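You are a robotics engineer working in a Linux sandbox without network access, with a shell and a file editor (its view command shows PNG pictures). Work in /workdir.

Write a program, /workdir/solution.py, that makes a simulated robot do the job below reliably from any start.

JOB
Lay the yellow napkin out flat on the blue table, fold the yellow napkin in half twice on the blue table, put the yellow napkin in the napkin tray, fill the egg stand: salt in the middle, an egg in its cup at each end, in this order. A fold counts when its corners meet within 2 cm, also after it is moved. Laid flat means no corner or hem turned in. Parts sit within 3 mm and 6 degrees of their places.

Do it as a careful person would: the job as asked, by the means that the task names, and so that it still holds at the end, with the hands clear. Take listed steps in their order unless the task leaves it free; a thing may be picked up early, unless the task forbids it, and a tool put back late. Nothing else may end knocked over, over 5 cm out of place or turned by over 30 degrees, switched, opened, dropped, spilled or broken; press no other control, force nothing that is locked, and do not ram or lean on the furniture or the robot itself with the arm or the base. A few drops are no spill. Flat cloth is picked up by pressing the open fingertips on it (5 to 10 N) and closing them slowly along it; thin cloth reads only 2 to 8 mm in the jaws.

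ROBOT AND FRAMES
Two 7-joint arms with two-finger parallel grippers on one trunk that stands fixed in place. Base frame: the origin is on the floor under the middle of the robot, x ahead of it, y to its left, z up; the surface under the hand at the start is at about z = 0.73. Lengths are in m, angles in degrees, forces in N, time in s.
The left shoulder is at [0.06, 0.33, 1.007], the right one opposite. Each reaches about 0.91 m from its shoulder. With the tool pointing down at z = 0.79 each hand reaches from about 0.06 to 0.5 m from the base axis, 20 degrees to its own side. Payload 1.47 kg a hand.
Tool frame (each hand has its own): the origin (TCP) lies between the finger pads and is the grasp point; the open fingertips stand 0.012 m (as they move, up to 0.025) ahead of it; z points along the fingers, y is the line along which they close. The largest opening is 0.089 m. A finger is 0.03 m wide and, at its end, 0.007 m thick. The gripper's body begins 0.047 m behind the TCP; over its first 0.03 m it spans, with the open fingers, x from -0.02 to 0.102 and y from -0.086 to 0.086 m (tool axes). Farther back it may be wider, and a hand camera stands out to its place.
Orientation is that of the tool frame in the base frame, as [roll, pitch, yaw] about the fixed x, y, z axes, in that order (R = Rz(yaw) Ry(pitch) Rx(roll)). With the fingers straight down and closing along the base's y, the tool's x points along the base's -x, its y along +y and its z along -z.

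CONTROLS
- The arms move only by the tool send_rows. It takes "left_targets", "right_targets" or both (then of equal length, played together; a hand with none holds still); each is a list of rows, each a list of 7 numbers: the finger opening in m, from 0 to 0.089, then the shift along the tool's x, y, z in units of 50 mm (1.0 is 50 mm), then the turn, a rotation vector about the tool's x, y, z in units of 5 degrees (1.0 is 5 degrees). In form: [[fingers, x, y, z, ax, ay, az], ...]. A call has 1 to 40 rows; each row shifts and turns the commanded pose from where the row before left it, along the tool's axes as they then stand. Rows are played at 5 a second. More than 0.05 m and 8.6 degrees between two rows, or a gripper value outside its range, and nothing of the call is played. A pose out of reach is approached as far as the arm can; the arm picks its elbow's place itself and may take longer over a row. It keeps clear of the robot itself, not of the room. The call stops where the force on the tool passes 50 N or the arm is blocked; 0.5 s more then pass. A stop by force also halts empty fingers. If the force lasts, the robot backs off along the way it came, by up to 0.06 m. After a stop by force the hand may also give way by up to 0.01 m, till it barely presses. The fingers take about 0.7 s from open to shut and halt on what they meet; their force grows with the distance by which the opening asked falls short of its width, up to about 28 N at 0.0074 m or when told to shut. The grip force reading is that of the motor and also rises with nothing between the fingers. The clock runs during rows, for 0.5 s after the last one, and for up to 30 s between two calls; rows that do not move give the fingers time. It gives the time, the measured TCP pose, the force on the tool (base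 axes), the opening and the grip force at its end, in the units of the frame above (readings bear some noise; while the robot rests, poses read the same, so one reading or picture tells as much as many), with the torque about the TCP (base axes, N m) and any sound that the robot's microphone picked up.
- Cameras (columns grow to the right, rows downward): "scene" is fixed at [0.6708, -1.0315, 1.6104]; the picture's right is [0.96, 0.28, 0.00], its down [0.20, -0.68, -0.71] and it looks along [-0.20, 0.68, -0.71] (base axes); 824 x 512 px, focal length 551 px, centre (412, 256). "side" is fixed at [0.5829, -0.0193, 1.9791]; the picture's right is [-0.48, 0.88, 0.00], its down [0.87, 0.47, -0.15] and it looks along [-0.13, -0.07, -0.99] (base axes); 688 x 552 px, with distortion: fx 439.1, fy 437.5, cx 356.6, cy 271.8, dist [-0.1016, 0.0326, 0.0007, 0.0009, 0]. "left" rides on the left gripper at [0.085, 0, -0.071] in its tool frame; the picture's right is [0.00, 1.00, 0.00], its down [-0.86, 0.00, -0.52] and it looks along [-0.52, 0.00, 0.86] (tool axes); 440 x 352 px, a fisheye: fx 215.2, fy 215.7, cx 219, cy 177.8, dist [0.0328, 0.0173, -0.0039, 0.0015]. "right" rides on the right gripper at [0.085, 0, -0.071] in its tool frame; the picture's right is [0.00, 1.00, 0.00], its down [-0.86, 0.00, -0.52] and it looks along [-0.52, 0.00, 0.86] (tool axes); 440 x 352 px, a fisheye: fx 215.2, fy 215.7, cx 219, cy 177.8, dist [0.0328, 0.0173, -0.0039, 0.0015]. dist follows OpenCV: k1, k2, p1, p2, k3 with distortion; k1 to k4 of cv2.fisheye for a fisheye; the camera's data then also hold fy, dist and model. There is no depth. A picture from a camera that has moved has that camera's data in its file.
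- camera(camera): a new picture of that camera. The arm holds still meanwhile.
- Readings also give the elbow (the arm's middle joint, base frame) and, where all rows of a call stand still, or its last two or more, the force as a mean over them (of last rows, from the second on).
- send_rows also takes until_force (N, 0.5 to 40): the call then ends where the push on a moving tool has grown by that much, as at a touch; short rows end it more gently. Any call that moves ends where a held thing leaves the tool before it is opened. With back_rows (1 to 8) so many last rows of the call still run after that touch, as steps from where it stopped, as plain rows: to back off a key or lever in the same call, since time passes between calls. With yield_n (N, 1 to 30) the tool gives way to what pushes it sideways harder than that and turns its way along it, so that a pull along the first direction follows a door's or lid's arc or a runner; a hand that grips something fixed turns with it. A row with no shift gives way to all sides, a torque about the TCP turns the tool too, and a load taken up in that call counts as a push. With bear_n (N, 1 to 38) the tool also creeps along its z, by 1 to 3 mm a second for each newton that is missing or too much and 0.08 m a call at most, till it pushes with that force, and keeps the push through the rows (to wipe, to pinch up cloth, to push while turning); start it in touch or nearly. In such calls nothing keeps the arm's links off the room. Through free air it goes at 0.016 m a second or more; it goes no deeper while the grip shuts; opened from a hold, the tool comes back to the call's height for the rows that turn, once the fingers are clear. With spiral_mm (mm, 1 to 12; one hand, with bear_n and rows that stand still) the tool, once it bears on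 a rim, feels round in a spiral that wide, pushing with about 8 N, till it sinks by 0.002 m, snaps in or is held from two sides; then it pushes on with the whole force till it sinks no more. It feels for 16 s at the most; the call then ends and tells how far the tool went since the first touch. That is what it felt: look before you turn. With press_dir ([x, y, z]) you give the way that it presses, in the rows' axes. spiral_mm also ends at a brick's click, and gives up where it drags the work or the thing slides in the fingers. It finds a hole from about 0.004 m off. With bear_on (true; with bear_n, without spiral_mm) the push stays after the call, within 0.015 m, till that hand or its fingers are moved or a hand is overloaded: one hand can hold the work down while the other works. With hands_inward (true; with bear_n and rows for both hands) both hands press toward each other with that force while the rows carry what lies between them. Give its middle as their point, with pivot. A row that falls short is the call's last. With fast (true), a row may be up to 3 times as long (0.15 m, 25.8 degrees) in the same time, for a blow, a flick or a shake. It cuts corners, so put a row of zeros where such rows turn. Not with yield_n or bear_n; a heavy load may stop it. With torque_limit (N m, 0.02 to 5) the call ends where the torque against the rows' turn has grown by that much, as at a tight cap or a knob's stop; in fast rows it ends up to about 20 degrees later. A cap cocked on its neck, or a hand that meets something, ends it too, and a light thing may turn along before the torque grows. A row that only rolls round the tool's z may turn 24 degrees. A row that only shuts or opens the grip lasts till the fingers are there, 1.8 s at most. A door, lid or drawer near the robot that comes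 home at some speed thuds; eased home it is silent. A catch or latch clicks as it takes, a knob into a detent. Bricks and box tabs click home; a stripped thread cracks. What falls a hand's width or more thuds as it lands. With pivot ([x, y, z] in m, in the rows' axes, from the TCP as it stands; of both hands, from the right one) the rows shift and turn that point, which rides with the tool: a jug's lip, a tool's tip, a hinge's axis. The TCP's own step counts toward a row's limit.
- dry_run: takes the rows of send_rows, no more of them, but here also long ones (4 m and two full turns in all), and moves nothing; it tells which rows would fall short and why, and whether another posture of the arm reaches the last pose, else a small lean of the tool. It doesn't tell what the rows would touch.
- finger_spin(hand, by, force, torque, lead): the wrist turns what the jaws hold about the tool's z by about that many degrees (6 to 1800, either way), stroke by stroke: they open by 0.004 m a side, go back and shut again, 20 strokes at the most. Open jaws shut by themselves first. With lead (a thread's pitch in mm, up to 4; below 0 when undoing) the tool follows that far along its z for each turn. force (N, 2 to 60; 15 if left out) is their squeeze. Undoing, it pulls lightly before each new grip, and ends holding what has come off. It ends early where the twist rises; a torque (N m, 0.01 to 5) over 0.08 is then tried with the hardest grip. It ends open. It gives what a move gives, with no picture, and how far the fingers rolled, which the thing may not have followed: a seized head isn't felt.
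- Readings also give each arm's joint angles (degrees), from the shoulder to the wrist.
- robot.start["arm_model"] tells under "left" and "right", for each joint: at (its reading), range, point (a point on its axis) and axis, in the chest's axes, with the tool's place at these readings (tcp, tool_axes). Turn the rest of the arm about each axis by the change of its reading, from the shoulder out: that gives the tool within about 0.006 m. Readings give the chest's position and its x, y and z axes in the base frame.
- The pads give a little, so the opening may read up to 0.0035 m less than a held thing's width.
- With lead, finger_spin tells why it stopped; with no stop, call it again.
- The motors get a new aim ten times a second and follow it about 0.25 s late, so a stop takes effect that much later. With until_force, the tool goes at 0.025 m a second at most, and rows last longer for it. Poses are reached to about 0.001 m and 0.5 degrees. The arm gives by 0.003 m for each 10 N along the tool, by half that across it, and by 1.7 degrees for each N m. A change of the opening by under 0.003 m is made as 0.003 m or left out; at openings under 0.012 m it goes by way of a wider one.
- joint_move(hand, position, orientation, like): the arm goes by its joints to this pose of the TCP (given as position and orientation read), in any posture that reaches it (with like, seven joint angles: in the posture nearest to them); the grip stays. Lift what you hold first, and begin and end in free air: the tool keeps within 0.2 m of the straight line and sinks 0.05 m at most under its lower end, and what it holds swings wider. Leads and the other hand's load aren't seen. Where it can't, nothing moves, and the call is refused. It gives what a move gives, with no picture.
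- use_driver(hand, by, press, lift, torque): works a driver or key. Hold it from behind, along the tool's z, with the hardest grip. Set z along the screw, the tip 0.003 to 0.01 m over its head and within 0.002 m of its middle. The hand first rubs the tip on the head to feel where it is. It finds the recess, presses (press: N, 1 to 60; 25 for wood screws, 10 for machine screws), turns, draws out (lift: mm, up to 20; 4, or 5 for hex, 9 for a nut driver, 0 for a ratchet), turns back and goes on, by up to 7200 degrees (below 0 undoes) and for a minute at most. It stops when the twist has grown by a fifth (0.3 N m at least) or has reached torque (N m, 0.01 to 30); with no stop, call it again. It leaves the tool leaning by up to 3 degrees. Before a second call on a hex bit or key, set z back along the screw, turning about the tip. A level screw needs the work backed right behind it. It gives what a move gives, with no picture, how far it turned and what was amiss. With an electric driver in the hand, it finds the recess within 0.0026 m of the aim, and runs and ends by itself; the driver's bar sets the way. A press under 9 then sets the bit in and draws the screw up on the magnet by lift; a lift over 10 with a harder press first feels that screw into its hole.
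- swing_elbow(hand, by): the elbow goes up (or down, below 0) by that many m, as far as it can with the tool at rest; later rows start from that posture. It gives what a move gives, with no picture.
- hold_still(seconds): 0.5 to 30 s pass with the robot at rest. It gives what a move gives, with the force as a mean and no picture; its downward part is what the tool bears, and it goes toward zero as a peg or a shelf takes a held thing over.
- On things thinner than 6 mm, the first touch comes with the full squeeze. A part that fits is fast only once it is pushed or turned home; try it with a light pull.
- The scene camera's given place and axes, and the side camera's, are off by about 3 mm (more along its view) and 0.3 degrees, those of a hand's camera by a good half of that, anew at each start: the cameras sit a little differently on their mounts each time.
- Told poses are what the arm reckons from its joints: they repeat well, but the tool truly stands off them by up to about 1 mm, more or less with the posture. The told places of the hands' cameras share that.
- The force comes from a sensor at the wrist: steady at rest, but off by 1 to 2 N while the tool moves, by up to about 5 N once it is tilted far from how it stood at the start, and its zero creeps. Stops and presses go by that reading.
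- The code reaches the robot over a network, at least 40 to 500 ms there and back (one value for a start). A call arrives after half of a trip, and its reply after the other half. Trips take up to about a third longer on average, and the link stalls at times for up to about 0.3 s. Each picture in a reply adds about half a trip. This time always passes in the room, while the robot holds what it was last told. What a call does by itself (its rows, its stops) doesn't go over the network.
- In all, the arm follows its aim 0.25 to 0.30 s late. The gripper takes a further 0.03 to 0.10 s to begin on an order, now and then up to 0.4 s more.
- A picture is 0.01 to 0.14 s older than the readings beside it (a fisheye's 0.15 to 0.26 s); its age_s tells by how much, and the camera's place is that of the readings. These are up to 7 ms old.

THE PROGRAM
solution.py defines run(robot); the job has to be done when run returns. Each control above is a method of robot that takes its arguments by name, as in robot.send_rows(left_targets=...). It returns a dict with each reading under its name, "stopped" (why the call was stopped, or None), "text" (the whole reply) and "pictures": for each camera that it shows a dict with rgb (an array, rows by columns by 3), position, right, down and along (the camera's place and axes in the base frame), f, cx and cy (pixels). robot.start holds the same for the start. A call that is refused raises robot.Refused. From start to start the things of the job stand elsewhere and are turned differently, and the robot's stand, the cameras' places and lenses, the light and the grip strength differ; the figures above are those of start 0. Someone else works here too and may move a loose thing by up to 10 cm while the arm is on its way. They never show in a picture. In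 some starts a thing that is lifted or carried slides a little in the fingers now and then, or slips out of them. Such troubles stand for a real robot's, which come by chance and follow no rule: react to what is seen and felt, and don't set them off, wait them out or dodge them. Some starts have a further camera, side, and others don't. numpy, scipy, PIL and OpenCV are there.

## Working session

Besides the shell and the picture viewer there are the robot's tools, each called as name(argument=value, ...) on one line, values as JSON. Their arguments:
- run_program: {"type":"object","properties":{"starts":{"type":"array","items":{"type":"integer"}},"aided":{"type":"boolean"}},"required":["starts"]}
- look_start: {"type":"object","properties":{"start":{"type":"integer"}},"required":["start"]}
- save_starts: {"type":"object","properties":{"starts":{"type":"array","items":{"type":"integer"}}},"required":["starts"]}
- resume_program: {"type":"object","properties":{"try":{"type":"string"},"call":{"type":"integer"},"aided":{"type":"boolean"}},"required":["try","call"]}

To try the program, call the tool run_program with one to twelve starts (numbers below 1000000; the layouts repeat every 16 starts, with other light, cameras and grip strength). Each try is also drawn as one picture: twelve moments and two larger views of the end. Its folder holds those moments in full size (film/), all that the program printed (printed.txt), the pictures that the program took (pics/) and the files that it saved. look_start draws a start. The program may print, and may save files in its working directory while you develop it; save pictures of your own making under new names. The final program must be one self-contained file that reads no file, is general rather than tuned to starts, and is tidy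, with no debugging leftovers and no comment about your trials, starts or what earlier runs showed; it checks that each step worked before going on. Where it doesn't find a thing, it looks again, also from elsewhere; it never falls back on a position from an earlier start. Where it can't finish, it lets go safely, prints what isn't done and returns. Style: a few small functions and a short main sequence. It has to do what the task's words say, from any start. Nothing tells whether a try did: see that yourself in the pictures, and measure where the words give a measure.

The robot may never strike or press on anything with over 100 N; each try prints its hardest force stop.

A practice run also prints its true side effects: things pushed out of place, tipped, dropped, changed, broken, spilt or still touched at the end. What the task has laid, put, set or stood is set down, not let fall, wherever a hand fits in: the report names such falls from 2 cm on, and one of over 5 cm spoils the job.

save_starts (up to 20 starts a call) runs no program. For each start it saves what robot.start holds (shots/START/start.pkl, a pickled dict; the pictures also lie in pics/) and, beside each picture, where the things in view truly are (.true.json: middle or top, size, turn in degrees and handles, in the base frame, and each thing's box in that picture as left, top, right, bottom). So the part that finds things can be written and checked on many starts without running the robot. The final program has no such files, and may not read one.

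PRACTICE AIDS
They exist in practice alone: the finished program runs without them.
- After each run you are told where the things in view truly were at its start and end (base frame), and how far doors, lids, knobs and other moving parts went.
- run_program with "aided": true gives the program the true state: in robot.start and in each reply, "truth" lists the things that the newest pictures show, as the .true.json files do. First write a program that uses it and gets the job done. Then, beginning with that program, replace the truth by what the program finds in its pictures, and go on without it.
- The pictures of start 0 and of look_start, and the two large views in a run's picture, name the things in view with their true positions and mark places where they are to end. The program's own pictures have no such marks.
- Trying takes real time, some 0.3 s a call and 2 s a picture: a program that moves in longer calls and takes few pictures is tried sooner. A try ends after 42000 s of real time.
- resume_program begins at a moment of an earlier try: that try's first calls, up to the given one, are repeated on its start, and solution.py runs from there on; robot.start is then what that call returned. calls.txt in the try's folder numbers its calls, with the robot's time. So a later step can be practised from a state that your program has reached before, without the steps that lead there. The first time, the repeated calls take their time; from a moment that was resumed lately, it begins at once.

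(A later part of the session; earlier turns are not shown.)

```bash
cd /workdir; ls; wc -l src/*; cat build.sh x.sh; cat src/h_fold.py
```

```text
bak
build.sh
dev
exp
mont.py
pics
plot_layouts.py
runs
shots
solution.py
src
start0
v
x.sh
   51 src/a_head.py
  133 src/b_arms.py
   98 src/c_vision.py
  216 src/d_things.py
  364 src/e_place.py
  179 src/f_napkin.py
  269 src/g_cloth.py
  400 src/h_fold.py
  127 src/y_debug.py
   21 src/z_main.py
 1858 total
cd /workdir; cat src/[a-z]_*.py > solution.py; python3 -c "import solution"
cat src/[a-y]_*.py "$@" > solution.py; python3 -c "import solution"


# ---------------------------------------------------------------- sliding and folding

QUARTER = (CLOTH / 2 + 0.005,) * 2
OVERHANG = 0.027                        # of the napkin's end beyond the table's edge, to be taken by its faces
DEPTHS = np.array([0.036, 0.021])       # of the left and right fingertips under that end


def swept(corners, goal, spin, bow=np.zeros(2)):
    """The places that these points pass as their middle goes to the goal, bowing aside, and they turn about it."""
    middle = corners.mean(0)
    return np.array([middle + share * (goal - middle) + np.sin(np.pi * share) * bow + (corners - middle) @ turn(UP, share * spin)[:2, :2].T
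                     for share in np.linspace(0, 1, 7)])


def room_along(table, stages):
    return table.room(np.concatenate([resample(stage, 60) for stage in stages])).min()


def push(arms, table, spots, yaws, opening, floor=0.0):
    """Presses on the napkin and takes it along, each hand through its spots and yaws; False if the arms cannot."""
    def pose(stage, height):
        return {h: tips_at(xy[stage], height, reaching(h, at(xy[stage], TABLE + TIPS + height), yaws[h][stage]), opening) for h, xy in spots.items()}
    path = [pose(stage, floor) for stage in range(7)]
    if not all(is_clear(table, leg) for leg in path) or not arms.can(pose(0, 0.12), *path[::2]):
        return False
    if arms.travel(pose(0, 0.12)) or not bear_down(arms, path[0], 4):
        return False
    sunk = {h: UP * (arms.position(h)[2] - path[0][h][0][2]) for h in spots}
    arms.move(*({h: (p + sunk[h], axes) for h, (p, axes, _) in leg.items()} for leg in path[1:]), step=0.015, bear_n=4)
    arms.move({'step': 0.015, **{h: (arms.position(h) + UP * 0.03,) for h in spots}}, {h: (arms.position(h) + UP * 0.11,) for h in spots})
    truth(arms, 'slid')
    return True


def slide(arms, table, outline, way, centre, spins):
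    """Brings the napkin to this centre with both hands and turns it by one of the spins; gives that spin."""
    corners = outline.facing(-way)
    shift = (centre - corners.mean(0)) @ way
    for spin in spins:
        goal = centre + (max(0, table.front + 0.02 - swept(corners, centre, spin)[-1, :, 0].min()), 0)
        routes = [swept(corners, goal, spin, bow) for bow in sorted(np.mgrid[-0.09:0.04:0.03, -0.04:0.05:0.02].reshape(2, -1).T, key=np.linalg.norm)]
        stages = max(routes, key=lambda route: min(0.012, room_along(table, route), route[..., 0].min() - table.front))
        depths = (0.6, 0.4) if spin < -30 else (0.7 if shift > 0 else 0.2,) * 2
        spots = {h: np.array([(1 - depth) * side, (1 - depth) * (1 - side), depth * (1 - side), depth * side]) @ stages
                 for h, depth, side in zip(HANDS, depths, (0.88, 0.12))}
        log('SLIDE', spin, goal - corners.mean(0))
        if push(arms, table, spots, {h: 180 * SIDE[h] + spin * np.linspace(-0.5, 0.5, 7) for h in HANDS}, 0.012):
            return spin
    raise Failed('there is no room to slide the napkin')


def choose_lane(table, patch, width, yaws):
    """The point on the table's front edge and the yaw from which a strip of this width has the most room."""
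    def merit(lane):
        y, yaw = lane
        strip = box((table.front, y) + 0.12 * heading(yaw), (0.24, width), yaw)
        return min(0.025, table.room(resample(strip, 80)).min()) - 0.05 * abs(y - patch.centre[1]) - 0.0003 * abs(yaw)
    y, yaw = max(itertools.product(patch.centre[1] + np.linspace(-0.05, 0.05, 21), yaws), key=merit)
    return np.array([table.front, y]), yaw


class Hem(Bar):
    """Two pinches, with the cameras outward, near the ends of one hem."""
    hang, trail = CLOTH - HEM_BITE, 0.234

    def __init__(self, grips, inset):
        super().__init__(grips)
        self.insets = np.array([inset, inset])

    def landing(self, lower, yaw):
        """Poses that let the held corners down on these two and leave them."""
        return self.laying(lower.mean(0) + 0.019 * heading(yaw), yaw, -heading(yaw), ((0.02, 0.017),), LOOSEN, 0.013)


class Clamps:
    """Both hands, pointing down and inward from the sides, with the napkin's overhanging end between their pads."""
    hands, yaw, hang, trail, insets = HANDS, 0.0, 0.32, 0.214, DEPTHS + 0.005

    def __init__(self, front, sides, pitches):
        tips = sides - DEPTHS * (1, -1)
        self.front, self.pitches = front, dict(zip(HANDS, pitches))
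        self.middle, self.span = np.array([front - 0.021, tips.mean()]), tips[0] - tips[1] - 0.01

    def hand_pose(self, hand, middle, height, yaw, opening, out):
        """A hand with the tip of its lower pad so high and so far out; it leans back when it is high in front of the table."""
        lean = 40 * ramp(self.front - middle[0], -0.04, 0.03) * ramp(height, 0.05, 0.15)
        axes = turn(UP, yaw) @ turn((0, 1, 0), lean) @ turn((SIDE[hand], 0, 0), self.pitches[hand] - 90) @ down(180)
        tip = at(middle + SIDE[hand] * (self.span / 2 + out) * heading(yaw + 90), TABLE + height)
        return tip - (TIPS - 0.014 * (opening / OPEN) ** 3) * axes[:, 2] + SIDE[hand] * opening / 2 * axes[:, 1], axes, opening

    def pose(self, middle, height, yaw, opening=0.0, out=0.0):
        return {h: self.hand_pose(h, middle, height, yaw, opening, out) for h in HANDS}

    def taking(self):
        """Poses that bring the lower fingers down beside the end, in under it and up, and then shut the upper ones on it."""
        stages = (0.02, 0.09, 0.06, 0.05), (-0.002, 0.02, 0.055, 0.06), (-0.002, -0.044, 0.05, 0.08), (0, -0.044, 0.008, 0.085), (0, 0.006, 0, 0.045)
        return [{h: self.hand_pose(h, self.middle + (ahead, 0), max(height, share * height), 0, max(share, 0.7) * opening, 0.005 + share * out)
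                 for h, share in zip(HANDS, (1, 0.6))} for ahead, height, out, opening in stages] + [self.pose(self.middle, 0.007, 0)]

    def landing(self, lower, yaw):
        """Poses that let the held corners down on these two, going by the open side, and leave them."""
        end = lower[0] - (self.span / 2 + self.insets[0]) * heading(yaw + 90) + 0.012 * heading(yaw)
        stages = (0.04, 0.03, 0, 0), (0.015, 0.018, 0, 0), (0, 0.016, 0, 0), (0, 0.016, 0.02, 0), (0, 0.018, 0.02, 0.03), (0, 0.035, 0.02, 0.052), (0, 0.12, 0.02, 0.052)
        return [self.pose(end + ahead * heading(yaw), height, yaw, opening, out) for ahead, height, opening, out in stages]


def doubling(bar, edge, yaw, out):
    """Where the free end comes to lie, and the poses that hang it so far out over the table's edge, drag it there and turn back."""
    way, skew = heading(yaw), bar.span / 2 * abs(np.sin(np.radians(yaw)))
    end, start = edge + (0.03 + skew) * way, edge - (out + skew) * way
    forth = [(start, bar.hang + 0.01), (start, 0.18 if out > 0 else bar.hang), (end + 0.02 * way, 0.15 if out > 0 else bar.hang - 0.04)]
    back = [(end + ahead * way, height) for ahead, height in ((bar.trail, 0.13), (0.165, 0.125), (0.12, 0.1), (0.08, 0.068))]
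    return end, [bar.pose(xy, height, yaw) for xy, height in forth + back]


def lower_corners(bar, end, yaw):
    return end + np.outer((bar.span / 2 + bar.insets) * (1, -1), heading(yaw + 90))


def near_corners(arms, expected, way):
    """Both near corners, each seen by the hand beside it; one that is not seen is placed by the other."""
    seen = [near_corner(arms, h, xy, way) for h, xy in zip(HANDS, expected)]
    log('corners', *seen, 'expected', np.array(expected))
    shifts = [xy - place for xy, place in zip(seen, expected) if xy is not None]
    return expected + np.array(shifts) if shifts else None


def double(arms, bar, over, edge, yaw, out):
    """Hangs the napkin from the bar, lays its lower half down and the upper half back on it, corner on corner."""
    end, legs = doubling(bar, edge, yaw, out)
    arms.move(*lifting(bar, over, edge, yaw, bar.hang)[:-1], legs[0], step=0.04)
    truth(arms, 'hung')
    arms.move(*legs, {'rows': 2}, step=0.035)
    lower = near_corners(arms, lower_corners(bar, end, yaw), heading(yaw))
    for h in HANDS:
        shot(arms, h, 'look' + h)
    truth(arms, 'look')
    lower = lower_corners(bar, end, yaw) if lower is None else lower
    lay(arms, bar.landing(lower, np.clip(bearing(lower[0] - lower[1]) - 90, yaw - 8, yaw + 8)))
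    truth(arms, 'released')


def hem_between(table, corners, inset):
    """The pinches for the hem between these two corners, the left one first; None if the hands have no room there."""
    along = unit(corners[1] - corners[0])
    sites = [Site(0, xy + SIDE[h] * inset * along, normal(along), 1.0, 1.0) for h, xy in zip(HANDS, corners)]
    grips = [grip for h, site in zip(HANDS, sites) for _, grip in grips_at(table, h, site, HEM_BITE) if abs(grip.yaw) > 200]
    return Hem(grips, inset) if len(grips) == 2 else None


def plan_first_fold(arms, table, outline, corners, edge, yaw):
    """The pinches and the distance in front of the table with which the arms can fold from this hem; None if they cannot."""
    for inset, out in itertools.product((0.018, 0.025), (0.04, 0.02, -0.02)):
        bar = hem_between(table, corners, inset)
        if bar:
            end, legs = doubling(bar, edge, yaw, out)
            if bar.can(arms, table, lifting(bar, outline.middle, edge, yaw, bar.hang) + legs + bar.landing(lower_corners(bar, end, yaw), yaw)):
                return bar, out


def fold_first(arms, table, patch, outline):
    """Folds the flat napkin in half, with its crease on the far side, or else slides it to where the hands get at its near hem."""
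    corners, lane = outline.facing(-patch.away), choose_lane(table, patch, CLOTH, range(-12, 13, 4))
    plan = plan_first_fold(arms, table, outline, corners, *lane)
    if not plan or not approach(arms, patch, plan[0]):
        skew = wrapped(bearing(corners[0] + corners[3] - corners[1] - corners[2]) - 90 - patch.yaw)
        slide(arms, table, outline, patch.away, patch.point(0.01, 0), [-skew, 0])
        return
    bar, out = plan
    seen = near_corners(arms, corners[:2], heading(bar.yaw))
    if seen is not None and np.abs(seen - corners[:2]).max() < 0.03:
        bar = hem_between(table, seen, bar.insets[0]) or bar
        mark(outline, bar)
        log('FOLD out', out, 'lane', *lane, 'span', bar.span)
        truth(arms, 'before')
        if not pinch(arms, bar):
            double(arms, bar, outline.middle, *lane, out)


def front_edge(view, rough):
    """The x of the table's front edge, from a view whose camera stood behind it; the blue's blur reaches a little beyond it."""
    near = np.abs(view.xy[:, 0, 0] - rough) < 0.02
    blue = np.exp(view.light - view.yellow)[near]
    bare = (np.abs(view.red + view.yellow)[near][-6:].max(0) < 0.16) & (blue[-6:].min(0) > 0.6)
    if near.sum() < 35 or bare.sum() < 100:
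        return rough
    return view.xy[near, 0, 0][ndimage.gaussian_filter1d(np.diff(blue[:, bare].mean(1)), 1.5).argmax()] + 0.0035


def overhang(arms, table, patch, outline):
    """Slides the half-folded napkin square to the table's front edge, till its near end hangs over."""
    corners, (edge, _) = outline.facing(-heading(0)), choose_lane(table, patch, CLOTH - 0.03, [0])
    spin = 90 - bearing(corners[0] + corners[3] - corners[1] - corners[2])
    turned = swept(corners, corners.mean(0), spin)[-1]
    stages = swept(corners, corners.mean(0) + edge - (OVERHANG + turned[0, 0], turned[:2, 1].mean()), spin)
    log('OVERHANG', spin, edge, stages[0])
    for depth in (0.28, 0.45):
        spots = {h: np.array([(1 - depth) * side, (1 - depth) * (1 - side), depth * (1 - side), depth * side]) @ stages for h, side in zip(HANDS, (0.88, 0.12))}
        if push(arms, table, spots, {h: 270 * SIDE[h] + spin * np.linspace(-0.5, 0.5, 7) for h in HANDS}, 0.012):
            return
    raise Failed("there is no room to slide the napkin over the table's edge")


def plan_second_fold(arms, table, sides):
    """The flattest clamps, and the distance in front of the table, with which the arms can fold between these sides."""
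    for pitches, out in itertools.product(((48, 55), (55, 55), (55, 62), (62, 66)), (0.045, 0.03)):
        bar = Clamps(table.front, sides, pitches)
        end, legs = doubling(bar, bar.middle + (0.021, 0), 0, out)
        legs = bar.taking() + legs + bar.landing(lower_corners(bar, end, 0), 0)[2::3]
        if all(is_clear(table, leg) for leg in legs) and arms.can(*legs):
            return bar, out
    raise Failed("there is no room to take the napkin at the table's edge")


def fold_second(arms, table, patch, outline):
    """Folds the half-folded napkin, whose crease is on the right, again, or else slides it to where its end can be taken."""
    near = outline.facing(-heading(0))[:2]
    if abs(table.front - OVERHANG - near[0, 0] + 0.002) > 0.007 or abs(near[0, 0] - near[1, 0]) > 0.014:
        return overhang(arms, table, patch, outline)
    across = outline.rim[np.abs(outline.rim[:, 0] - table.front - 0.015) < 0.01, 1]
    bar, out = plan_second_fold(arms, table, np.array([across.max() - 0.002, across.min() + 0.002]))
    log('FOLD out', out, bar.pitches, bar.middle, 'span', bar.span)
    above, beside, below, under, raised, shut = bar.taking()
    truth(arms, 'before')
    stopped = arms.travel(above) or not is_unmoved(arms, 'left', outline, near[0] + (0.06, 0))
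    stopped = stopped or arms.move(beside, below, {**under, 'step': 0.02}, {**raised, 'step': 0.008}, {**shut, 'rows': 6}, {'rows': 1}, step=0.03)
    truth(arms, 'shut')
    if stopped or len(holding(arms, HANDS)) < 2:
        arms.move(raised, beside, above, step=0.02)
    else:
        arms.move(bar.pose(bar.middle + (0.008, 0), 0.045, 0), step=0.015)
        peek(arms, HANDS, 'lift')
        double(arms, bar, bar.middle + (0.08, 0), bar.middle + (0.021, 0), 0, out)


def fold_in_half(arms, table, patch, outline, fold, folds):
    """Works at a fold till the napkin's outline is no longer that of so many folds; gives its outline then."""
    for attempt in range(5):
        table.front = front_edge(outline.view, table.front)
        fold(arms, table, patch, outline)
        outline = view_napkin(arms, table, patch.centre)
        if outline.misfit(folds) > 0.03:
            break
    return outline


def fold_twice(arms, table, patch, outline):
    """Folds the flat napkin toward the robot, turns its crease to the right and folds it again; gives its outline then."""
    outline = fold_in_half(arms, table, patch, outline, fold_first, 0)
    log('HALF', outline.misfit(1), outline.sides(), outline.blunt())
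    if outline.misfit(1) > 0.015:
        return outline
    slide(arms, table, outline, patch.away, patch.centre, (-85, -75, -60))
    return fold_in_half(arms, table, patch, view_napkin(arms, table, patch.centre), fold_second, 1)


def shake_out(arms, table, patch, outline):
    """Opens a badly folded napkin by lifting its top layer alone, which a light pinch inside the near left corner takes."""
    for attempt in range(3):
        corner = outline.nearest(outline.middle + (-0.3, 0.3))
        inside = corner + 0.04 * unit(outline.middle - corner)
        sites = [Site(0, inside - 0.015 * way, way, 0.0, 0.0) for way in CIRCLE[::15]]
        choices = [(-cost, Bar([grip], patch.yaw), False) for site in sites for cost, grip in grips_at(table, 'left', site, 0.026)]
        spread(arms, table, patch, outline, *choose_bar(arms, table, patch, outline, choices, False), force=4)
        outline = view_napkin(arms, table, patch.centre)
        log('UNFOLD', outline.misfit(1), outline.misfit(2))
        if min(outline.misfit(1), outline.misfit(2)) > 0.035:
            break
    return outline


def fold_napkin(arms, table, patch):
    """Lays the napkin flat and folds it twice, anew if the folds are not true; gives its outline."""
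    outline = view_napkin(arms, table, patch.centre)
    for slack in SLACKS:
        outline = lay_flat(arms, table, patch, outline)
        log('FLAT')
        outline = fold_twice(arms, table, patch, outline)
        log('QUARTER', outline.misfit(2), outline.sides(), outline.blunt())
        inspect(arms, outline)
        slack = SLACKS[-1] if arms.state['time'] > 0 else slack  # debug
        if outline.misfit(2) < slack:
            return outline
        if min(outline.misfit(1), outline.misfit(2)) < 0.035 and slack < SLACKS[-1]:
            outline = shake_out(arms, table, patch, outline)
        if slack == SLACKS[-1]: break  # debug
    raise Failed('the napkin is not folded neatly')


SLACKS = (0.0115, 0.03)


# ---------------------------------------------------------------- stowing

TOW_BITE = 0.04
TRAIL = 0.135           # from the towing fingers to the part of the napkin that drags


def nudge(arms, table, outline, yaw, goal, spin, floor=0.0):
    """Slides and turns the folded napkin, whose closed corner points along this yaw, with the right hand alone."""
    middle = outline.quadrangle().mean(0)
    spots = swept(middle + np.outer((-0.015, 0.015), heading(yaw)), goal, spin)[:, 0]
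    yaws = (yaw + spin / 2 + 90) % 180 - 270 + spin * np.linspace(-0.5, 0.5, 7)
    log('NUDGE', goal - middle, spin)
    return push(arms, table, {'right': spots}, {'right': yaws}, 0.055, floor)


def closed_corner(outline, yaw):
    """The folded napkin's corner that points about along this yaw, and the yaw of its diagonal."""
    corners = outline.quadrangle()
    corner = corners[np.argmax(corners @ heading(yaw))]
    return corner, yaw + wrapped(bearing(corner - corners.mean(0)) - yaw)


def entries(tray):
    """The yaws at which the napkin may be towed into the tray, each with its cost."""
    return [(wrapped(tray.yaw + 45 + 90 * k) + askew, abs(askew) * 2) for k in range(4) for askew in range(-18, 19, 6)]


def line_up(arms, table, outline, yaw):
    """Slides the folded napkin to where a nearly straight tow leads into the tray; gives its yaw there."""
    tray, middle, choices = table.one('tray'), outline.quadrangle().mean(0), []
    for (entry, cost), bend, distance in itertools.product(entries(tray), range(-40, 41, 10), (0.3, 0.33, 0.36)):
        goal, spin = tray.xy - distance * heading(entry + bend * 0.6), wrapped(entry + bend - yaw)
        cost += abs(bend) + 0.1 * abs(spin) + 50 * np.linalg.norm(goal - middle) + 500 * max(0, goal[0] - 0.62)
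        choices.append((cost, goal, spin))

    def has_room(choice):
        _, goal, spin = choice
        stages = swept(box(middle, QUARTER, yaw + 45), goal, spin)
        return stages[-1, :, 0].min() > table.front + 0.01 and table.room(goal + 0.12 * heading(yaw + spin)) > 0.025 and room_along(table, stages[1:]) > 0.005
    for cost, goal, spin in itertools.islice(filter(has_room, sorted(choices, key=lambda choice: choice[0])), 8):
        log('LINE', cost, goal)
        if nudge(arms, table, outline, yaw, goal, spin):
            return yaw + spin
    return yaw


def towing(start, yaw, end, entry):
    """The fingers' places and the napkin's yaws as it is towed on a smooth curve from the start to the end."""
    t, a, b = np.linspace(0, 1, 21)[:, None], start - TRAIL * heading(yaw), end - TRAIL * heading(entry)
    third = np.linalg.norm(b - a) / 3
    trail = (1 - t) ** 3 * a + 3 * t * (1 - t) * ((1 - t) * (a + third * heading(yaw)) + t * (b - third * heading(entry))) + t ** 3 * b
    yaws = yaw + wrapped(bearing(np.gradient(trail, axis=0, edge_order=2).T) - yaw)
    return trail + TRAIL * heading(yaws).T, yaws


def tow(arms, table, patch, outline, yaw):
    """Raises the folded napkin by the corner from which all its layers hang and tows it over the tray's rim; gives its yaw then."""
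    (corner, yaw), tray = closed_corner(outline, yaw), table.one('tray')
    site, choices = Site(0, outline.nearest(corner), -heading(yaw), 1.0, 1.0), []
    for entry, cost in entries(tray):
        path, yaws = towing(site.xy + TOW_BITE * site.inward, yaw, tray.xy + (0.126 - TOW_BITE) * heading(entry), entry)
        choices += [(cost + np.abs(np.diff(yaws)).sum(), path, yaws, Bar([grip], yaw)) for _, grip in grips_at(table, 'right', site, TOW_BITE)]
    for cost, path, yaws, bar in sorted(choices, key=lambda choice: choice[0])[:16]:
        gone = np.r_[0, np.cumsum(np.linalg.norm(np.diff(path, axis=0), axis=1))]
        heights = np.minimum(0.09, np.minimum(0.03 + 1.5 * gone, 0.013 + 0.9 * (gone[-1] - gone)))
        legs = [bar.pose(*stage) for stage in zip(path[1:-1], heights[1:], yaws[1:])] + bar.laying(path[-1], yaws[-1], heading(yaws[-1]), (), LOOSEN, 0.008)
        if all(map(bar.can_turn, yaws, path)) and bar.can(arms, table, legs[:-5:2] + legs[-5:]):
            mark(outline, bar)
            log('STOW', 'tray', tray.xy, tray.yaw, 'cost', cost, 'yaws', yaws[0], yaws[-1], 'final', wrapped(yaws[-1] - tray.yaw) % 90)
            if not (approach(arms, patch, bar) and is_unmoved(arms, 'right', outline, bar.middle)) or pinch(arms, bar):
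                return yaw
            truth(arms, 'lifted')
            arms.move(*legs[:-6], step=0.025)
            lay(arms, legs[-6:])
            truth(arms, 'stowed')
            return yaws[-1]
    raise Failed('there is no room to tow the napkin into the tray')


def find_tray(arms, table, outline):
    """The tray: looked for anew while it is bare, and fitted by its rim in the napkin's view once the napkin covers it."""
    tray = table.one('tray')
    if tray.gap(outline.rim).min() > 0:
        table.survey(arms, {'right': ['tray']})
    else:
        vars(tray).update(vars(refine(outline.view, likeness(outline.view, 'tray') * table.on_top(outline.view.xy), tray)[1]))
    return table.one('tray')


def stow(arms, table, patch, outline):
    """Puts the folded napkin in the tray and sees that it lies within the rim."""
    yaw, lined_up = -45, False
    for attempt in range(7):
        tray, yaw = find_tray(arms, table, outline), closed_corner(outline, yaw)[1]
        out = tray.gap(outline.rim).max()
        log('IN TRAY', out, 'yaw', yaw, (yaw - tray.yaw) % 90, outline.middle - tray.xy)
        if out < (-0.009 if attempt < 4 else 0):
            return
        if out < 0.05:
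            nudge(arms, table, outline, yaw, tray.xy, 45 - (yaw - tray.yaw) % 90, 0.006)
        elif lined_up or tray.gap(outline.rim).min() < 0:
            yaw = tow(arms, table, patch, outline, yaw)
        else:
            yaw, lined_up = line_up(arms, table, outline, yaw), True
        outline = view_napkin(arms, table, arms.position('right')[:2])
    raise Failed('the napkin is not in the tray')
```

```bash
cd /workdir; cat src/a_head.py src/b_arms.py src/g_cloth.py
```

```text
"""Lays out, folds and stows the napkin, then fills the egg stand."""
import collections
import contextlib
import itertools

import cv2
import numpy as np
from scipy import ndimage, optimize, spatial
from scipy.spatial.transform import Rotation

HANDS = ('left', 'right')
SIDE = {'left': 1, 'right': -1}
TABLE = 0.73
OPEN = 0.089
TIPS = 0.026            # from the TCP to the tips of nearly shut fingers
CLOTH = 0.33            # the napkin's side
UP = np.array([0.0, 0.0, 1.0])


class Failed(Exception):
    """A step that cannot be finished."""


def unit(v):
    return np.asarray(v, float) / max(np.linalg.norm(v), 1e-9)


def heading(degrees):
    return np.array([np.cos(np.radians(degrees)), np.sin(np.radians(degrees))])


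def bearing(v):
    return np.degrees(np.arctan2(v[1], v[0]))


def wrapped(degrees):
    return (degrees + 180) % 360 - 180


def at(xy, z):
    return np.array([xy[0], xy[1], z])


def best(choices):
    """The (merit, choice) pair with the most merit."""
    return max(choices, key=lambda pair: pair[0])


def turn(axis, degrees):
    return Rotation.from_rotvec(unit(axis) * np.radians(degrees)).as_matrix()


# ---------------------------------------------------------------- arms

def down(yaw):
    """Fingers down; at yaw 0 they close along y and the camera is on the robot's side."""
    return turn(UP, yaw) @ np.diag([-1.0, 1.0, -1.0])


def from_shoulder(hand, p):
    return np.asarray(p) - [0.06, 0.33 * SIDE[hand], 1.007]


def in_reach(hand, p, axes):
    pointing = axes[..., 2]
    v = from_shoulder(hand, p) - 0.247 * pointing
    return np.hypot((v * pointing).sum(-1), np.linalg.norm(np.cross(v, pointing), axis=-1) - 0.076) < 0.622


def reaching(hand, p, yaw):
    """Fingers down, and leaning outward no more than the reach demands."""
    v = from_shoulder(hand, p)
    choices = Rotation.from_rotvec(np.outer(np.radians(range(0, 80, 2)), unit([v[1], -v[0], 0]))).as_matrix() @ down(yaw)
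    return choices[np.argmax(np.r_[in_reach(hand, p, choices)[:-1], True])]


def wrist_allows(hand, xy, yaw):
    """Whether the wrist's last joint keeps off its ends with the hand at this place and yaw."""
    return abs(SIDE[hand] * (yaw - bearing(from_shoulder(hand, at(xy, 0)))) - 180) < 173


def pack(hand, p, axes, opening):
    """A pose as numbers to interpolate: position, lean (a rotation vector), the wrist's yaw, opening."""
    axis = np.cross(-UP, axes[:, 2])
    lean = unit(axis) * np.arctan2(np.linalg.norm(axis), -axes[2, 2])
    yaw = bearing(-(Rotation.from_rotvec(-lean).as_matrix() @ axes)[:, 0])
    return np.r_[p, lean, np.radians(SIDE[hand] * ((SIDE[hand] * yaw + 20) % 360 - 20)), opening]


def unpack(v):
    return v[:3], Rotation.from_rotvec(v[3:6]).as_matrix() @ down(np.degrees(v[6])), v[7]


def hand_points(p, axes, opening):
    """Points on the fingers, body and camera of a hand in this pose."""
    fingers = [(x, side * (opening / 2 + out), z) for x in (-0.015, 0, 0.015) for side in (-1, 1)
               for out, z in ((0.007, TIPS), (0.015, 0), (0.03, -0.025), (0.042, -0.047))]
    body = [(x, y, -0.085) for x in (-0.035, 0, 0.035) for y in np.linspace(-0.06, 0.06, 5)]
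    camera = [(x, y, z) for x, z in ((0.07, -0.06), (0.102, -0.047), (0.11, -0.085)) for y in (-0.025, 0, 0.025)]
    return p + np.array(fingers + body + camera) @ axes.T


class Arms:
    """Moves the hands along straight lines in the base frame and keeps the last readings."""

    def __init__(self, robot):
        self.robot = robot
        self.state = dict(robot.start)
        self.grip = {h: min(OPEN, self.state[h + '_width']) for h in HANDS}
        self.lens_offset = {h: np.zeros(3) for h in HANDS}
        self.hue = {}

    def position(self, hand):
        return np.array(self.state[hand + '_position'], float)

    def axes(self, hand):
        return Rotation.from_euler('xyz', self.state[hand + '_orientation'], degrees=True).as_matrix()

    def width(self, hand):
        return self.state[hand + '_width']

    def picture(self, hand):
        self.state.update(self.robot.camera(camera=hand))
        pic = self.state['pictures'][hand]
        return dict(pic, position=pic['position'] + self.axes(hand) @ self.lens_offset[hand],
                    hue=self.hue.setdefault(hand, table_hue(pic)))

    def rows(self, legs, step, swing):
        now = {h: (self.position(h), self.axes(h), self.grip[h]) for h in HANDS if any(h in leg for leg in legs)}
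        rows = {h: [] for h in now}
        for leg in legs:
            goal = {h: tuple(old if new is None else new for old, new in
                             itertools.zip_longest(now[h], leg.get(h, ()))) for h in now}
            ends = {h: (pack(h, *now[h]), pack(h, *goal[h])) for h in now}
            count = max([leg.get('rows', 1)] + [int(np.ceil(max(
                np.linalg.norm((b - a)[:3]) / leg.get('step', step),
                np.degrees(np.hypot(np.linalg.norm((b - a)[3:6]) * 1.3, (b - a)[6] * 1.05)) / swing))) for a, b in ends.values()])
            for h, (a, b) in ends.items():
                for p, axes, opening in map(unpack, np.linspace(a, b, count + 1)[1:]):
                    last_p, last_axes, _ = now[h]
                    twist = Rotation.from_matrix(last_axes.T @ axes).as_rotvec(degrees=True)
                    rows[h].append(np.r_[np.clip(opening, 0, OPEN), last_axes.T @ (p - last_p) / 0.05, twist / 5].tolist())
                    now[h] = (p, axes, opening)
        return rows, {h: pose[0] for h, pose in now.items()}

    def move(self, *legs, step=0.048, **options):
        """Each leg maps hands to (position, axes, opening); None keeps a value. Returns what cut the move short."""
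        rows, goals = self.rows(legs, step, 22 if options.get('fast') else 8)
        for i in range(0, len(next(iter(rows.values()))), 40):
            part = {h: r[i:i + 40] for h, r in rows.items()}
            self.state.update(self.robot.send_rows(**{h + '_targets': r for h, r in part.items()}, **options))
            if self.state['stopped']:
                log('STOP', self.state['stopped'])
                return self.state['stopped']
            self.grip.update({h: r[-1][0] for h, r in part.items()})
        if any(np.linalg.norm(self.position(h) - goal) > 0.015 for h, goal in goals.items()):
            log('SHORT', {h: np.round(self.position(h) - goal, 3).tolist() for h, goal in goals.items()}, repr([l for l in self.state['text'].split('\n') if 'short' in l]))
            return 'out of reach'

    def travel(self, *legs):
        """A quick move through free air that comes to rest after each leg."""
        return self.move(*(part for leg in legs for part in (leg, {})), {}, step=0.09, fast=True)

    def can(self, *legs):
        rows, _ = self.rows(legs, 0.09, 22)
        text = self.robot.dry_run(**{h + '_targets': r[:40] for h, r in rows.items()})['text']
        if 'fall short' in text:
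            log('CANNOT', text)
        return 'fall short' not in text

    def settle(self, poses):
        """Takes empty hands to these poses high over the table, by the joints if an arm has wound itself up."""
        self.travel(poses)
        for hand in [*poses] * 2:
            p, axes, _ = poses[hand]
            inward = -SIDE[hand] * bearing(from_shoulder(hand, p))
            like = [inward, 0, 0, 110, 0, 70, inward - 180 + SIDE[hand] * np.degrees(pack(hand, p, axes, 0)[6])]
            strain = np.abs(np.subtract(self.state[hand + '_joint angles'], like))[[0, 2, 3, 6]].max()
            if strain > 85 or np.linalg.norm(self.position(hand) - p) > 0.015:
                log('WOUND', hand, np.round(self.state[hand + '_joint angles']), np.round(like), self.position(hand) - p)
                with contextlib.suppress(self.robot.Refused):
                    angles = Rotation.from_matrix(axes).as_euler('xyz', degrees=True)
                    self.state.update(self.robot.joint_move(hand=hand, position=list(p), orientation=list(angles), like=like))
                    log('UNWOUND', hand, np.round(self.state[hand + '_joint angles']))


# ---------------------------------------------------------------- handling cloth

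HELD = 0.0011           # the jaws read more than this with cloth between them
MARGIN = 0.008          # from the cloth's edge to the finger that starts outside it
HEM_BITE = 0.026
# Ways to let go: the opening, then the hand's distances from the end and its heights as it leaves.
STROKE = 0.03, (-0.013, 0.003), (-0.05, 0.003), (-0.05, 0.04), (-0.05, 0.11)
LOOSEN = 0.045, (-0.019, 0.004), (-0.019, 0.012), (-0.019, 0.04), (-0.019, 0.11)
LEANS = Rotation.from_euler('YX', sorted(itertools.product(range(-25, 46, 5), (0, -4, 4, -8, 8)),
                                         key=lambda lean: abs(lean[0]) + 4 * abs(lean[1])), degrees=True).as_matrix()


def tips_at(xy, height, axes, opening):
    """The pose that puts the fingertips over this place, with the hand's lowest point so high above the table."""
    p = at(xy, 0) - TIPS * axes[:, 2]
    return p + UP * (TABLE + height - hand_points(p, axes, opening)[:, 2].min()), axes, opening


class Grip:
    """A pinch across the cloth's edge: one finger starts just outside it, the other stands a bite inside."""

    def __init__(self, hand, site, yaw, bite):
        self.hand, self.site, self.yaw, self.bite = hand, site, yaw, bite
        self.opening, self.start, self.xy = bite + MARGIN, site.xy + site.inward * (bite - MARGIN) / 2, site.xy + site.inward * bite
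        self.beyond, choices = self.xy + 0.3 * self.opening * site.inward, down(yaw) @ LEANS
        reached = np.all([in_reach(hand, at(xy, TABLE) - TIPS * choices[..., 2], choices) for xy in (self.start, self.beyond)], 0)
        self.axes, self.reached = choices[reached.argmax()], reached.any()

    def pose(self, xy, height, opening):
        """The hand over this place; of leaning fingers, the low corners count."""
        return tips_at(xy - self.axes[:2, 0] * np.clip(-0.03 * self.axes[2, 0], -0.01, 0.01), height, self.axes, opening)

    def open(self, height):
        return self.pose(self.start, height, self.opening)

    def shut(self, height):
        return self.pose(self.xy, height, 0.0)

    def lifted(self):
        return self.pose(self.beyond, 0.025, 0.0)

    def cost(self, table):
        room, outer = table.leeway(hand_points(*self.open(0))), self.site.xy - MARGIN * self.site.inward
        if not self.reached or room < 0.002 or outer[0] < table.front + 0.006:
            return np.inf
        return 4 * abs(self.axes[2, 1]) + 0.6 * abs(self.axes[2, 0]) + 60 * max(0, 0.009 - room)


def grips_at(table, hand, site, bite):
    """The ways in which this hand can pinch at a site, each with its cost."""
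    yaws = SIDE[hand] * ((SIDE[hand] * (bearing(site.inward) + 90) + 5) % 180 - 5 + np.array([0, 180]))
    grips = [Grip(hand, site, yaw, bite) for yaw in yaws if abs(yaw) < 335 and wrist_allows(hand, site.xy, yaw)]
    return [(cost, grip) for cost, grip in ((grip.cost(table), grip) for grip in grips) if cost < np.inf]


class Bar:
    """One or two grips that move as a whole; facing along its yaw, the left hand is on the left."""

    def __init__(self, grips, yaw=None):
        self.grips, self.hands = grips, [g.hand for g in grips]
        self.middle, self.span = np.mean([g.xy for g in grips], 0), np.linalg.norm(grips[0].xy - grips[-1].xy)
        self.yaw = (bearing(grips[0].xy - grips[1].xy) + 90) % 360 - 180 if yaw is None else yaw

    def each(self, pose):
        return {g.hand: pose(g) for g in self.grips}

    def pose(self, middle, height, yaw, opening=0.0):
        """The hands with the bar's middle over this place."""
        def pose(g):
            xy = middle + turn(UP, yaw - self.yaw)[:2, :2] @ unit(g.xy - self.middle) * self.span / 2
            return tips_at(xy, height, reaching(g.hand, at(xy, TABLE + TIPS + height), g.yaw + yaw - self.yaw), opening)
        return self.each(pose)

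    def can_turn(self, yaw, xy):
        return all(-8 < SIDE[g.hand] * (g.yaw + yaw - self.yaw) < 335 and wrist_allows(g.hand, xy, g.yaw + yaw - self.yaw) for g in self.grips)

    def laying(self, end, yaw, way, path, release, floor=0.0):
        """Poses that lead along this way to the end and let go there."""
        opening, *leaving = release
        return [self.pose(end - back * way, floor + height, yaw, width)
                for steps, width in (((*path, (0, 0.005)), 0.0), (leaving, opening)) for back, height in steps]

    def can(self, arms, table, legs):
        """Whether the hands reach the cloth and then these poses, clear of each other and of the things."""
        above, on = (self.each(lambda g: g.open(height)) for height in (0.12, 0))
        return all(is_clear(table, leg) for leg in (on, *legs)) and arms.can(above, on, self.each(Grip.lifted), *legs[:-3])


def is_clear(table, poses):
    """Whether hands in these poses are clear of the things and of each other."""
    bodies = [hand_points(*pose) for pose in poses.values()]
    return table.leeway(np.concatenate(bodies)) > 0.002 and (len(bodies) == 1 or spatial.distance.cdist(*bodies).min() > 0.012)


def holding(arms, hands):
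    return [h for h in hands if arms.width(h) > HELD]


def let_go(arms, hands):
    arms.move({'rows': 2, **{h: (None, None, 0.035) for h in hands}}, {'step': 0.02, **{h: (arms.position(h) + UP * 0.04,) for h in hands}},
              {h: (at(arms.position(h), max(CLEAR, arms.position(h)[2] + 0.04)),) for h in hands})


def approach(arms, patch, bar):
    """Brings the bar's hands over their sites, and the other hand out of the way. Gives whether they got there."""
    make_room(arms, patch, bar)
    return not arms.travel(bar.each(lambda g: g.open(0.12)))


def make_room(arms, patch, bar):
    for hand in set(HANDS) - set(bar.hands):
        arms.travel({hand: (at(arms.position(hand), max(arms.position(hand)[2] + 0.03, CLEAR)), None, OPEN)}, {hand: aside(hand, patch.centre)})


def bear_down(arms, poses, force):
    """Lowers the hands to poses on the table and presses; False, with the hands raised, if they meet something on the way."""
    def lifted(height):
        return {h: (p + UP * height, *rest) for h, (p, *rest) in poses.items()}
    if not arms.move(lifted(0.03)):
        arms.move(lifted(0.004), step=0.005, until_force=8)
    if max(np.linalg.norm(arms.position(h) - pose[0]) for h, pose in poses.items()) > 0.013:
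        log('BLOCKED', [arms.position(h) - pose[0] for h, pose in poses.items()])
        arms.move(lifted(0.12))
        return False
    arms.move({'rows': 5, **{h: () for h in poses}}, bear_n=force)
    return True


def pinch(arms, bar, force=10):
    """Presses on the cloth, gathers it between the fingers and lifts it a little. Gives the grips that failed, and then lets go."""
    if not bear_down(arms, bar.each(lambda g: g.open(0)), force):
        return bar.grips
    closing = bar.each(lambda g: (arms.position(g.hand) + at(g.xy - g.start, 0), None, 0.0))
    arms.move({'rows': round(bar.grips[0].opening / 0.005), **closing}, bear_n=force)
    widths = np.array([arms.width(h) for h in bar.hands])
    arms.move(bar.each(lambda g: g.lifted()[:1]), step=0.012)
    log('pinch', [(g.hand[0], np.round(g.xy, 3).tolist(), round(g.yaw), np.round(g.axes[2, :2], 2).tolist()) for g in bar.grips], widths, np.array([arms.width(h) for h in bar.hands]))
    failed = [g for g in bar.grips if not HELD < arms.width(g.hand) < 0.02]
    if failed:
        arms.move(bar.each(lambda g: g.shut(0.012)[:2]), step=0.015)
        arms.move({**bar.each(lambda g: g.open(0.012)), 'rows': 4}, {**bar.each(lambda g: g.open(0.04)), 'step': 0.02}, bar.each(lambda g: g.open(0.12)))
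    return failed


def lifting(bar, over, goal, yaw, hang):
    """Poses that raise the napkin over this place and take it, turning, to the goal."""
    stages = (0.7 * bar.middle + 0.3 * over, 0.4, 0), (0.3 * bar.middle + 0.4 * over + 0.3 * goal, 0.8, 0.25), ((over + goal) / 2, 1, 0.6), (goal, 1, 1)
    return [bar.pose(xy, share * (hang + 0.01), bar.yaw + part * (yaw - bar.yaw)) for xy, share, part in stages]


def stretch(arms, bar, middle, height, yaw, span):
    """Draws the hands apart to this span, or till the cloth between them is taut."""
    if span > bar.span + 0.006:
        bar.span = span
        arms.move(bar.pose(middle, height, yaw), step=0.005, until_force=2)
        tips = [arms.position(h) + TIPS * arms.axes(h)[:, 2] for h in HANDS]
        bar.span = min(span, np.linalg.norm(tips[0] - tips[1]) - 0.005 * bool(arms.state['stopped']))
    log('stretched', bar.span, [arms.width(h) for h in HANDS])


def lay(arms, legs):
    *path, end, opened, stroked, raised, clear = legs
    arms.move(*path, {**end, 'step': 0.015}, {'rows': 1}, step=0.035)
    log('tips', np.array([arms.position(h) + TIPS * arms.axes(h)[:, 2] for h in end]), [arms.width(h) for h in end])
    arms.move({**opened, 'rows': 2}, {'rows': 1})
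    arms.move({**stroked, 'step': 0.01}, {**raised, 'step': 0.02}, clear)


# ---------------------------------------------------------------- laying the napkin out

def spreading(table, patch, bar, whole, toward):
    """How far the napkin hangs from this bar, where the bar starts to lay it in the patch, and its poses from there.

    It is laid toward the robot, or else away from it, so that its free end is drawn over the table's front edge.
    """
    hang = np.hypot(CLOTH, 0 if whole else CLOTH - 2 * INSET - bar.span) - bar.grips[0].bite
    side = sum(SIDE[g.hand] * g.site.corner for g in bar.grips) * max(0, 0.12 - bar.span / 2) * (bar.span > 0)
    if toward:
        way, end = -patch.away, patch.point(0.025 - CLOTH / 2, 0)
        path = (hang + 0.04, hang + 0.01), (hang - 0.04, hang - 0.04), (0.04, 0.03)
    else:
        way, end = patch.away, patch.point(min(hang + 0.01 - CLOTH / 2, 0.76 - patch.centre[0]), side)
        back = min(hang + 0.08, end[0] - table.front + 0.04)
        path = (back, hang + 0.01), (back - 0.02, hang - 0.08), (0.04, 0.03)
    trails_inward = cloth_ahead(bar) * (way @ patch.away) < 0
    return hang, end - path[0][0] * way, bar.laying(end, patch.yaw, way, path, LOOSEN if trails_inward else STROKE)


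def cloth_ahead(bar):
    """1 if the cloth lies ahead of the bar's grips, -1 if it lies behind them."""
    return np.mean([g.site.inward for g in bar.grips], 0) @ heading(bar.yaw)


def bars(table, patch, outline, avoid, chance):
    """Ways to take hold of the napkin: (how much it promises to open it, the bar, whether that holds a whole hem)."""
    sites, bite = outline.sites(), 0.04 if outline.spread < 0.35 else 0.032 if outline.spread < 0.75 else HEM_BITE
    luck = [chance() - 1.5 * sum(np.linalg.norm(s.xy - xy) < 0.02 for xy in avoid)
            - 0.4 * ramp((s.xy - patch.centre) @ patch.away, 0.06, 0.14) * (1 - s.corner) for s in sites]
    options = {h: [grips_at(table, h, site, bite) for site in sites] for h in HANDS}
    for i, j in itertools.combinations(range(len(sites)), 2):
        if 0.12 < np.linalg.norm(sites[i].xy - sites[j].xy) < 0.35:
            worth, whole = outline.worth(sites[i], sites[j])
            for left, right in ((i, j), (j, i)):
                for (cost, a), (more, b) in itertools.product(options['left'][left], options['right'][right]):
                    bar = Bar([a, b])
                    roomy = bar.span > 0.115 + 0.09 * ramp(abs(bar.yaw), 40, 80) and abs(bar.yaw) < 115
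                    if roomy and bar.can_turn(patch.yaw, patch.centre):
                        yield worth + luck[i] + luck[j] - cost - more - abs(bar.yaw) / 200 - 0.2 * whole * cloth_ahead(bar), bar, whole
    for hand, (i, site) in itertools.product(HANDS, enumerate(sites)):
        for cost, grip in options[hand][i]:
            yield 0.8 * site.corner + 0.3 * site.tip + luck[i] - cost - 0.5, Bar([grip], patch.yaw), False


def choose_bar(arms, table, patch, outline, choices, may_come_back):
    """The best of these bars that the arms can work, whether it holds a whole hem, and whether to lay toward the robot."""
    budget = {1: 8, 2: 24}
    for merit, bar, whole in sorted(choices, key=lambda choice: -choice[0]):
        toward = may_come_back and whole and cloth_ahead(bar) > 0.5
        if budget[len(bar.grips)] and is_clear(table, bar.each(lambda g: g.open(0))):
            budget[len(bar.grips)] -= 1
            hang, start, legs = spreading(table, patch, bar, whole, toward)
            if bar.can(arms, table, lifting(bar, outline.middle, start, patch.yaw, hang) + legs):
                log('BAR', merit, 'whole' if whole else '', 'toward' if toward else '', round(bar.yaw), bar.span, [round(float(g.site.corner), 2) for g in bar.grips], 'facing', cloth_ahead(bar), budget)
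                mark(outline, bar)
                return bar, whole, toward
    raise Failed('there is no room to take hold of the napkin')


def spread(arms, table, patch, outline, bar, whole=False, toward=False, force=10):
    """Lifts the napkin, draws it taut and lays it down. Gives the grips that failed to take hold."""
    failed = pinch(arms, bar, force) if approach(arms, patch, bar) else bar.grips
    if failed:
        return failed
    hang, start, _ = spreading(table, patch, bar, whole, toward)
    arms.move(*lifting(bar, outline.middle, start, patch.yaw, hang), step=0.04)
    if len(holding(arms, bar.hands)) == 2:
        stretch(arms, bar, start, hang + 0.01, patch.yaw, CLOTH - 2 * INSET if whole else min(bar.span + 0.2, CLOTH - 0.012))
    lay_down(arms, table, patch, bar, whole, toward)
    return []


def lay_down(arms, table, patch, bar, whole, toward):
    """Lays the napkin in the patch with those of the bar's hands that still hold it."""
    held = [g for g in bar.grips if g.hand in holding(arms, bar.hands)]
    if not held:
        return let_go(arms, bar.hands)
    if len(held) < len(bar.grips):
        log('LOST ONE')
        bar, whole, toward = Bar(held, bar.yaw), False, False
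        make_room(arms, patch, bar)
    lay(arms, spreading(table, patch, bar, whole, toward)[2])


def lay_flat(arms, table, patch, outline):
    """Spreads the napkin again and again till it lies flat; gives its outline."""
    avoid, toward, rng = [], False, np.random.default_rng(0)
    for attempt in range(9):
        if outline.is_flat(0.002 * max(0, attempt - 3)):
            return outline
        choices = bars(table, patch, outline, avoid, lambda: rng.uniform(0, 0.2))
        bar, whole, toward = choose_bar(arms, table, patch, outline, choices, not toward)
        failed = spread(arms, table, patch, outline, bar, whole, toward)
        avoid, toward = (avoid + [g.site.xy for g in failed], False) if failed else ([], toward)
        outline = view_napkin(arms, table, patch.centre)
    if not outline.is_flat(0.012):
        raise Failed('the napkin does not lie flat')
    return outline
```

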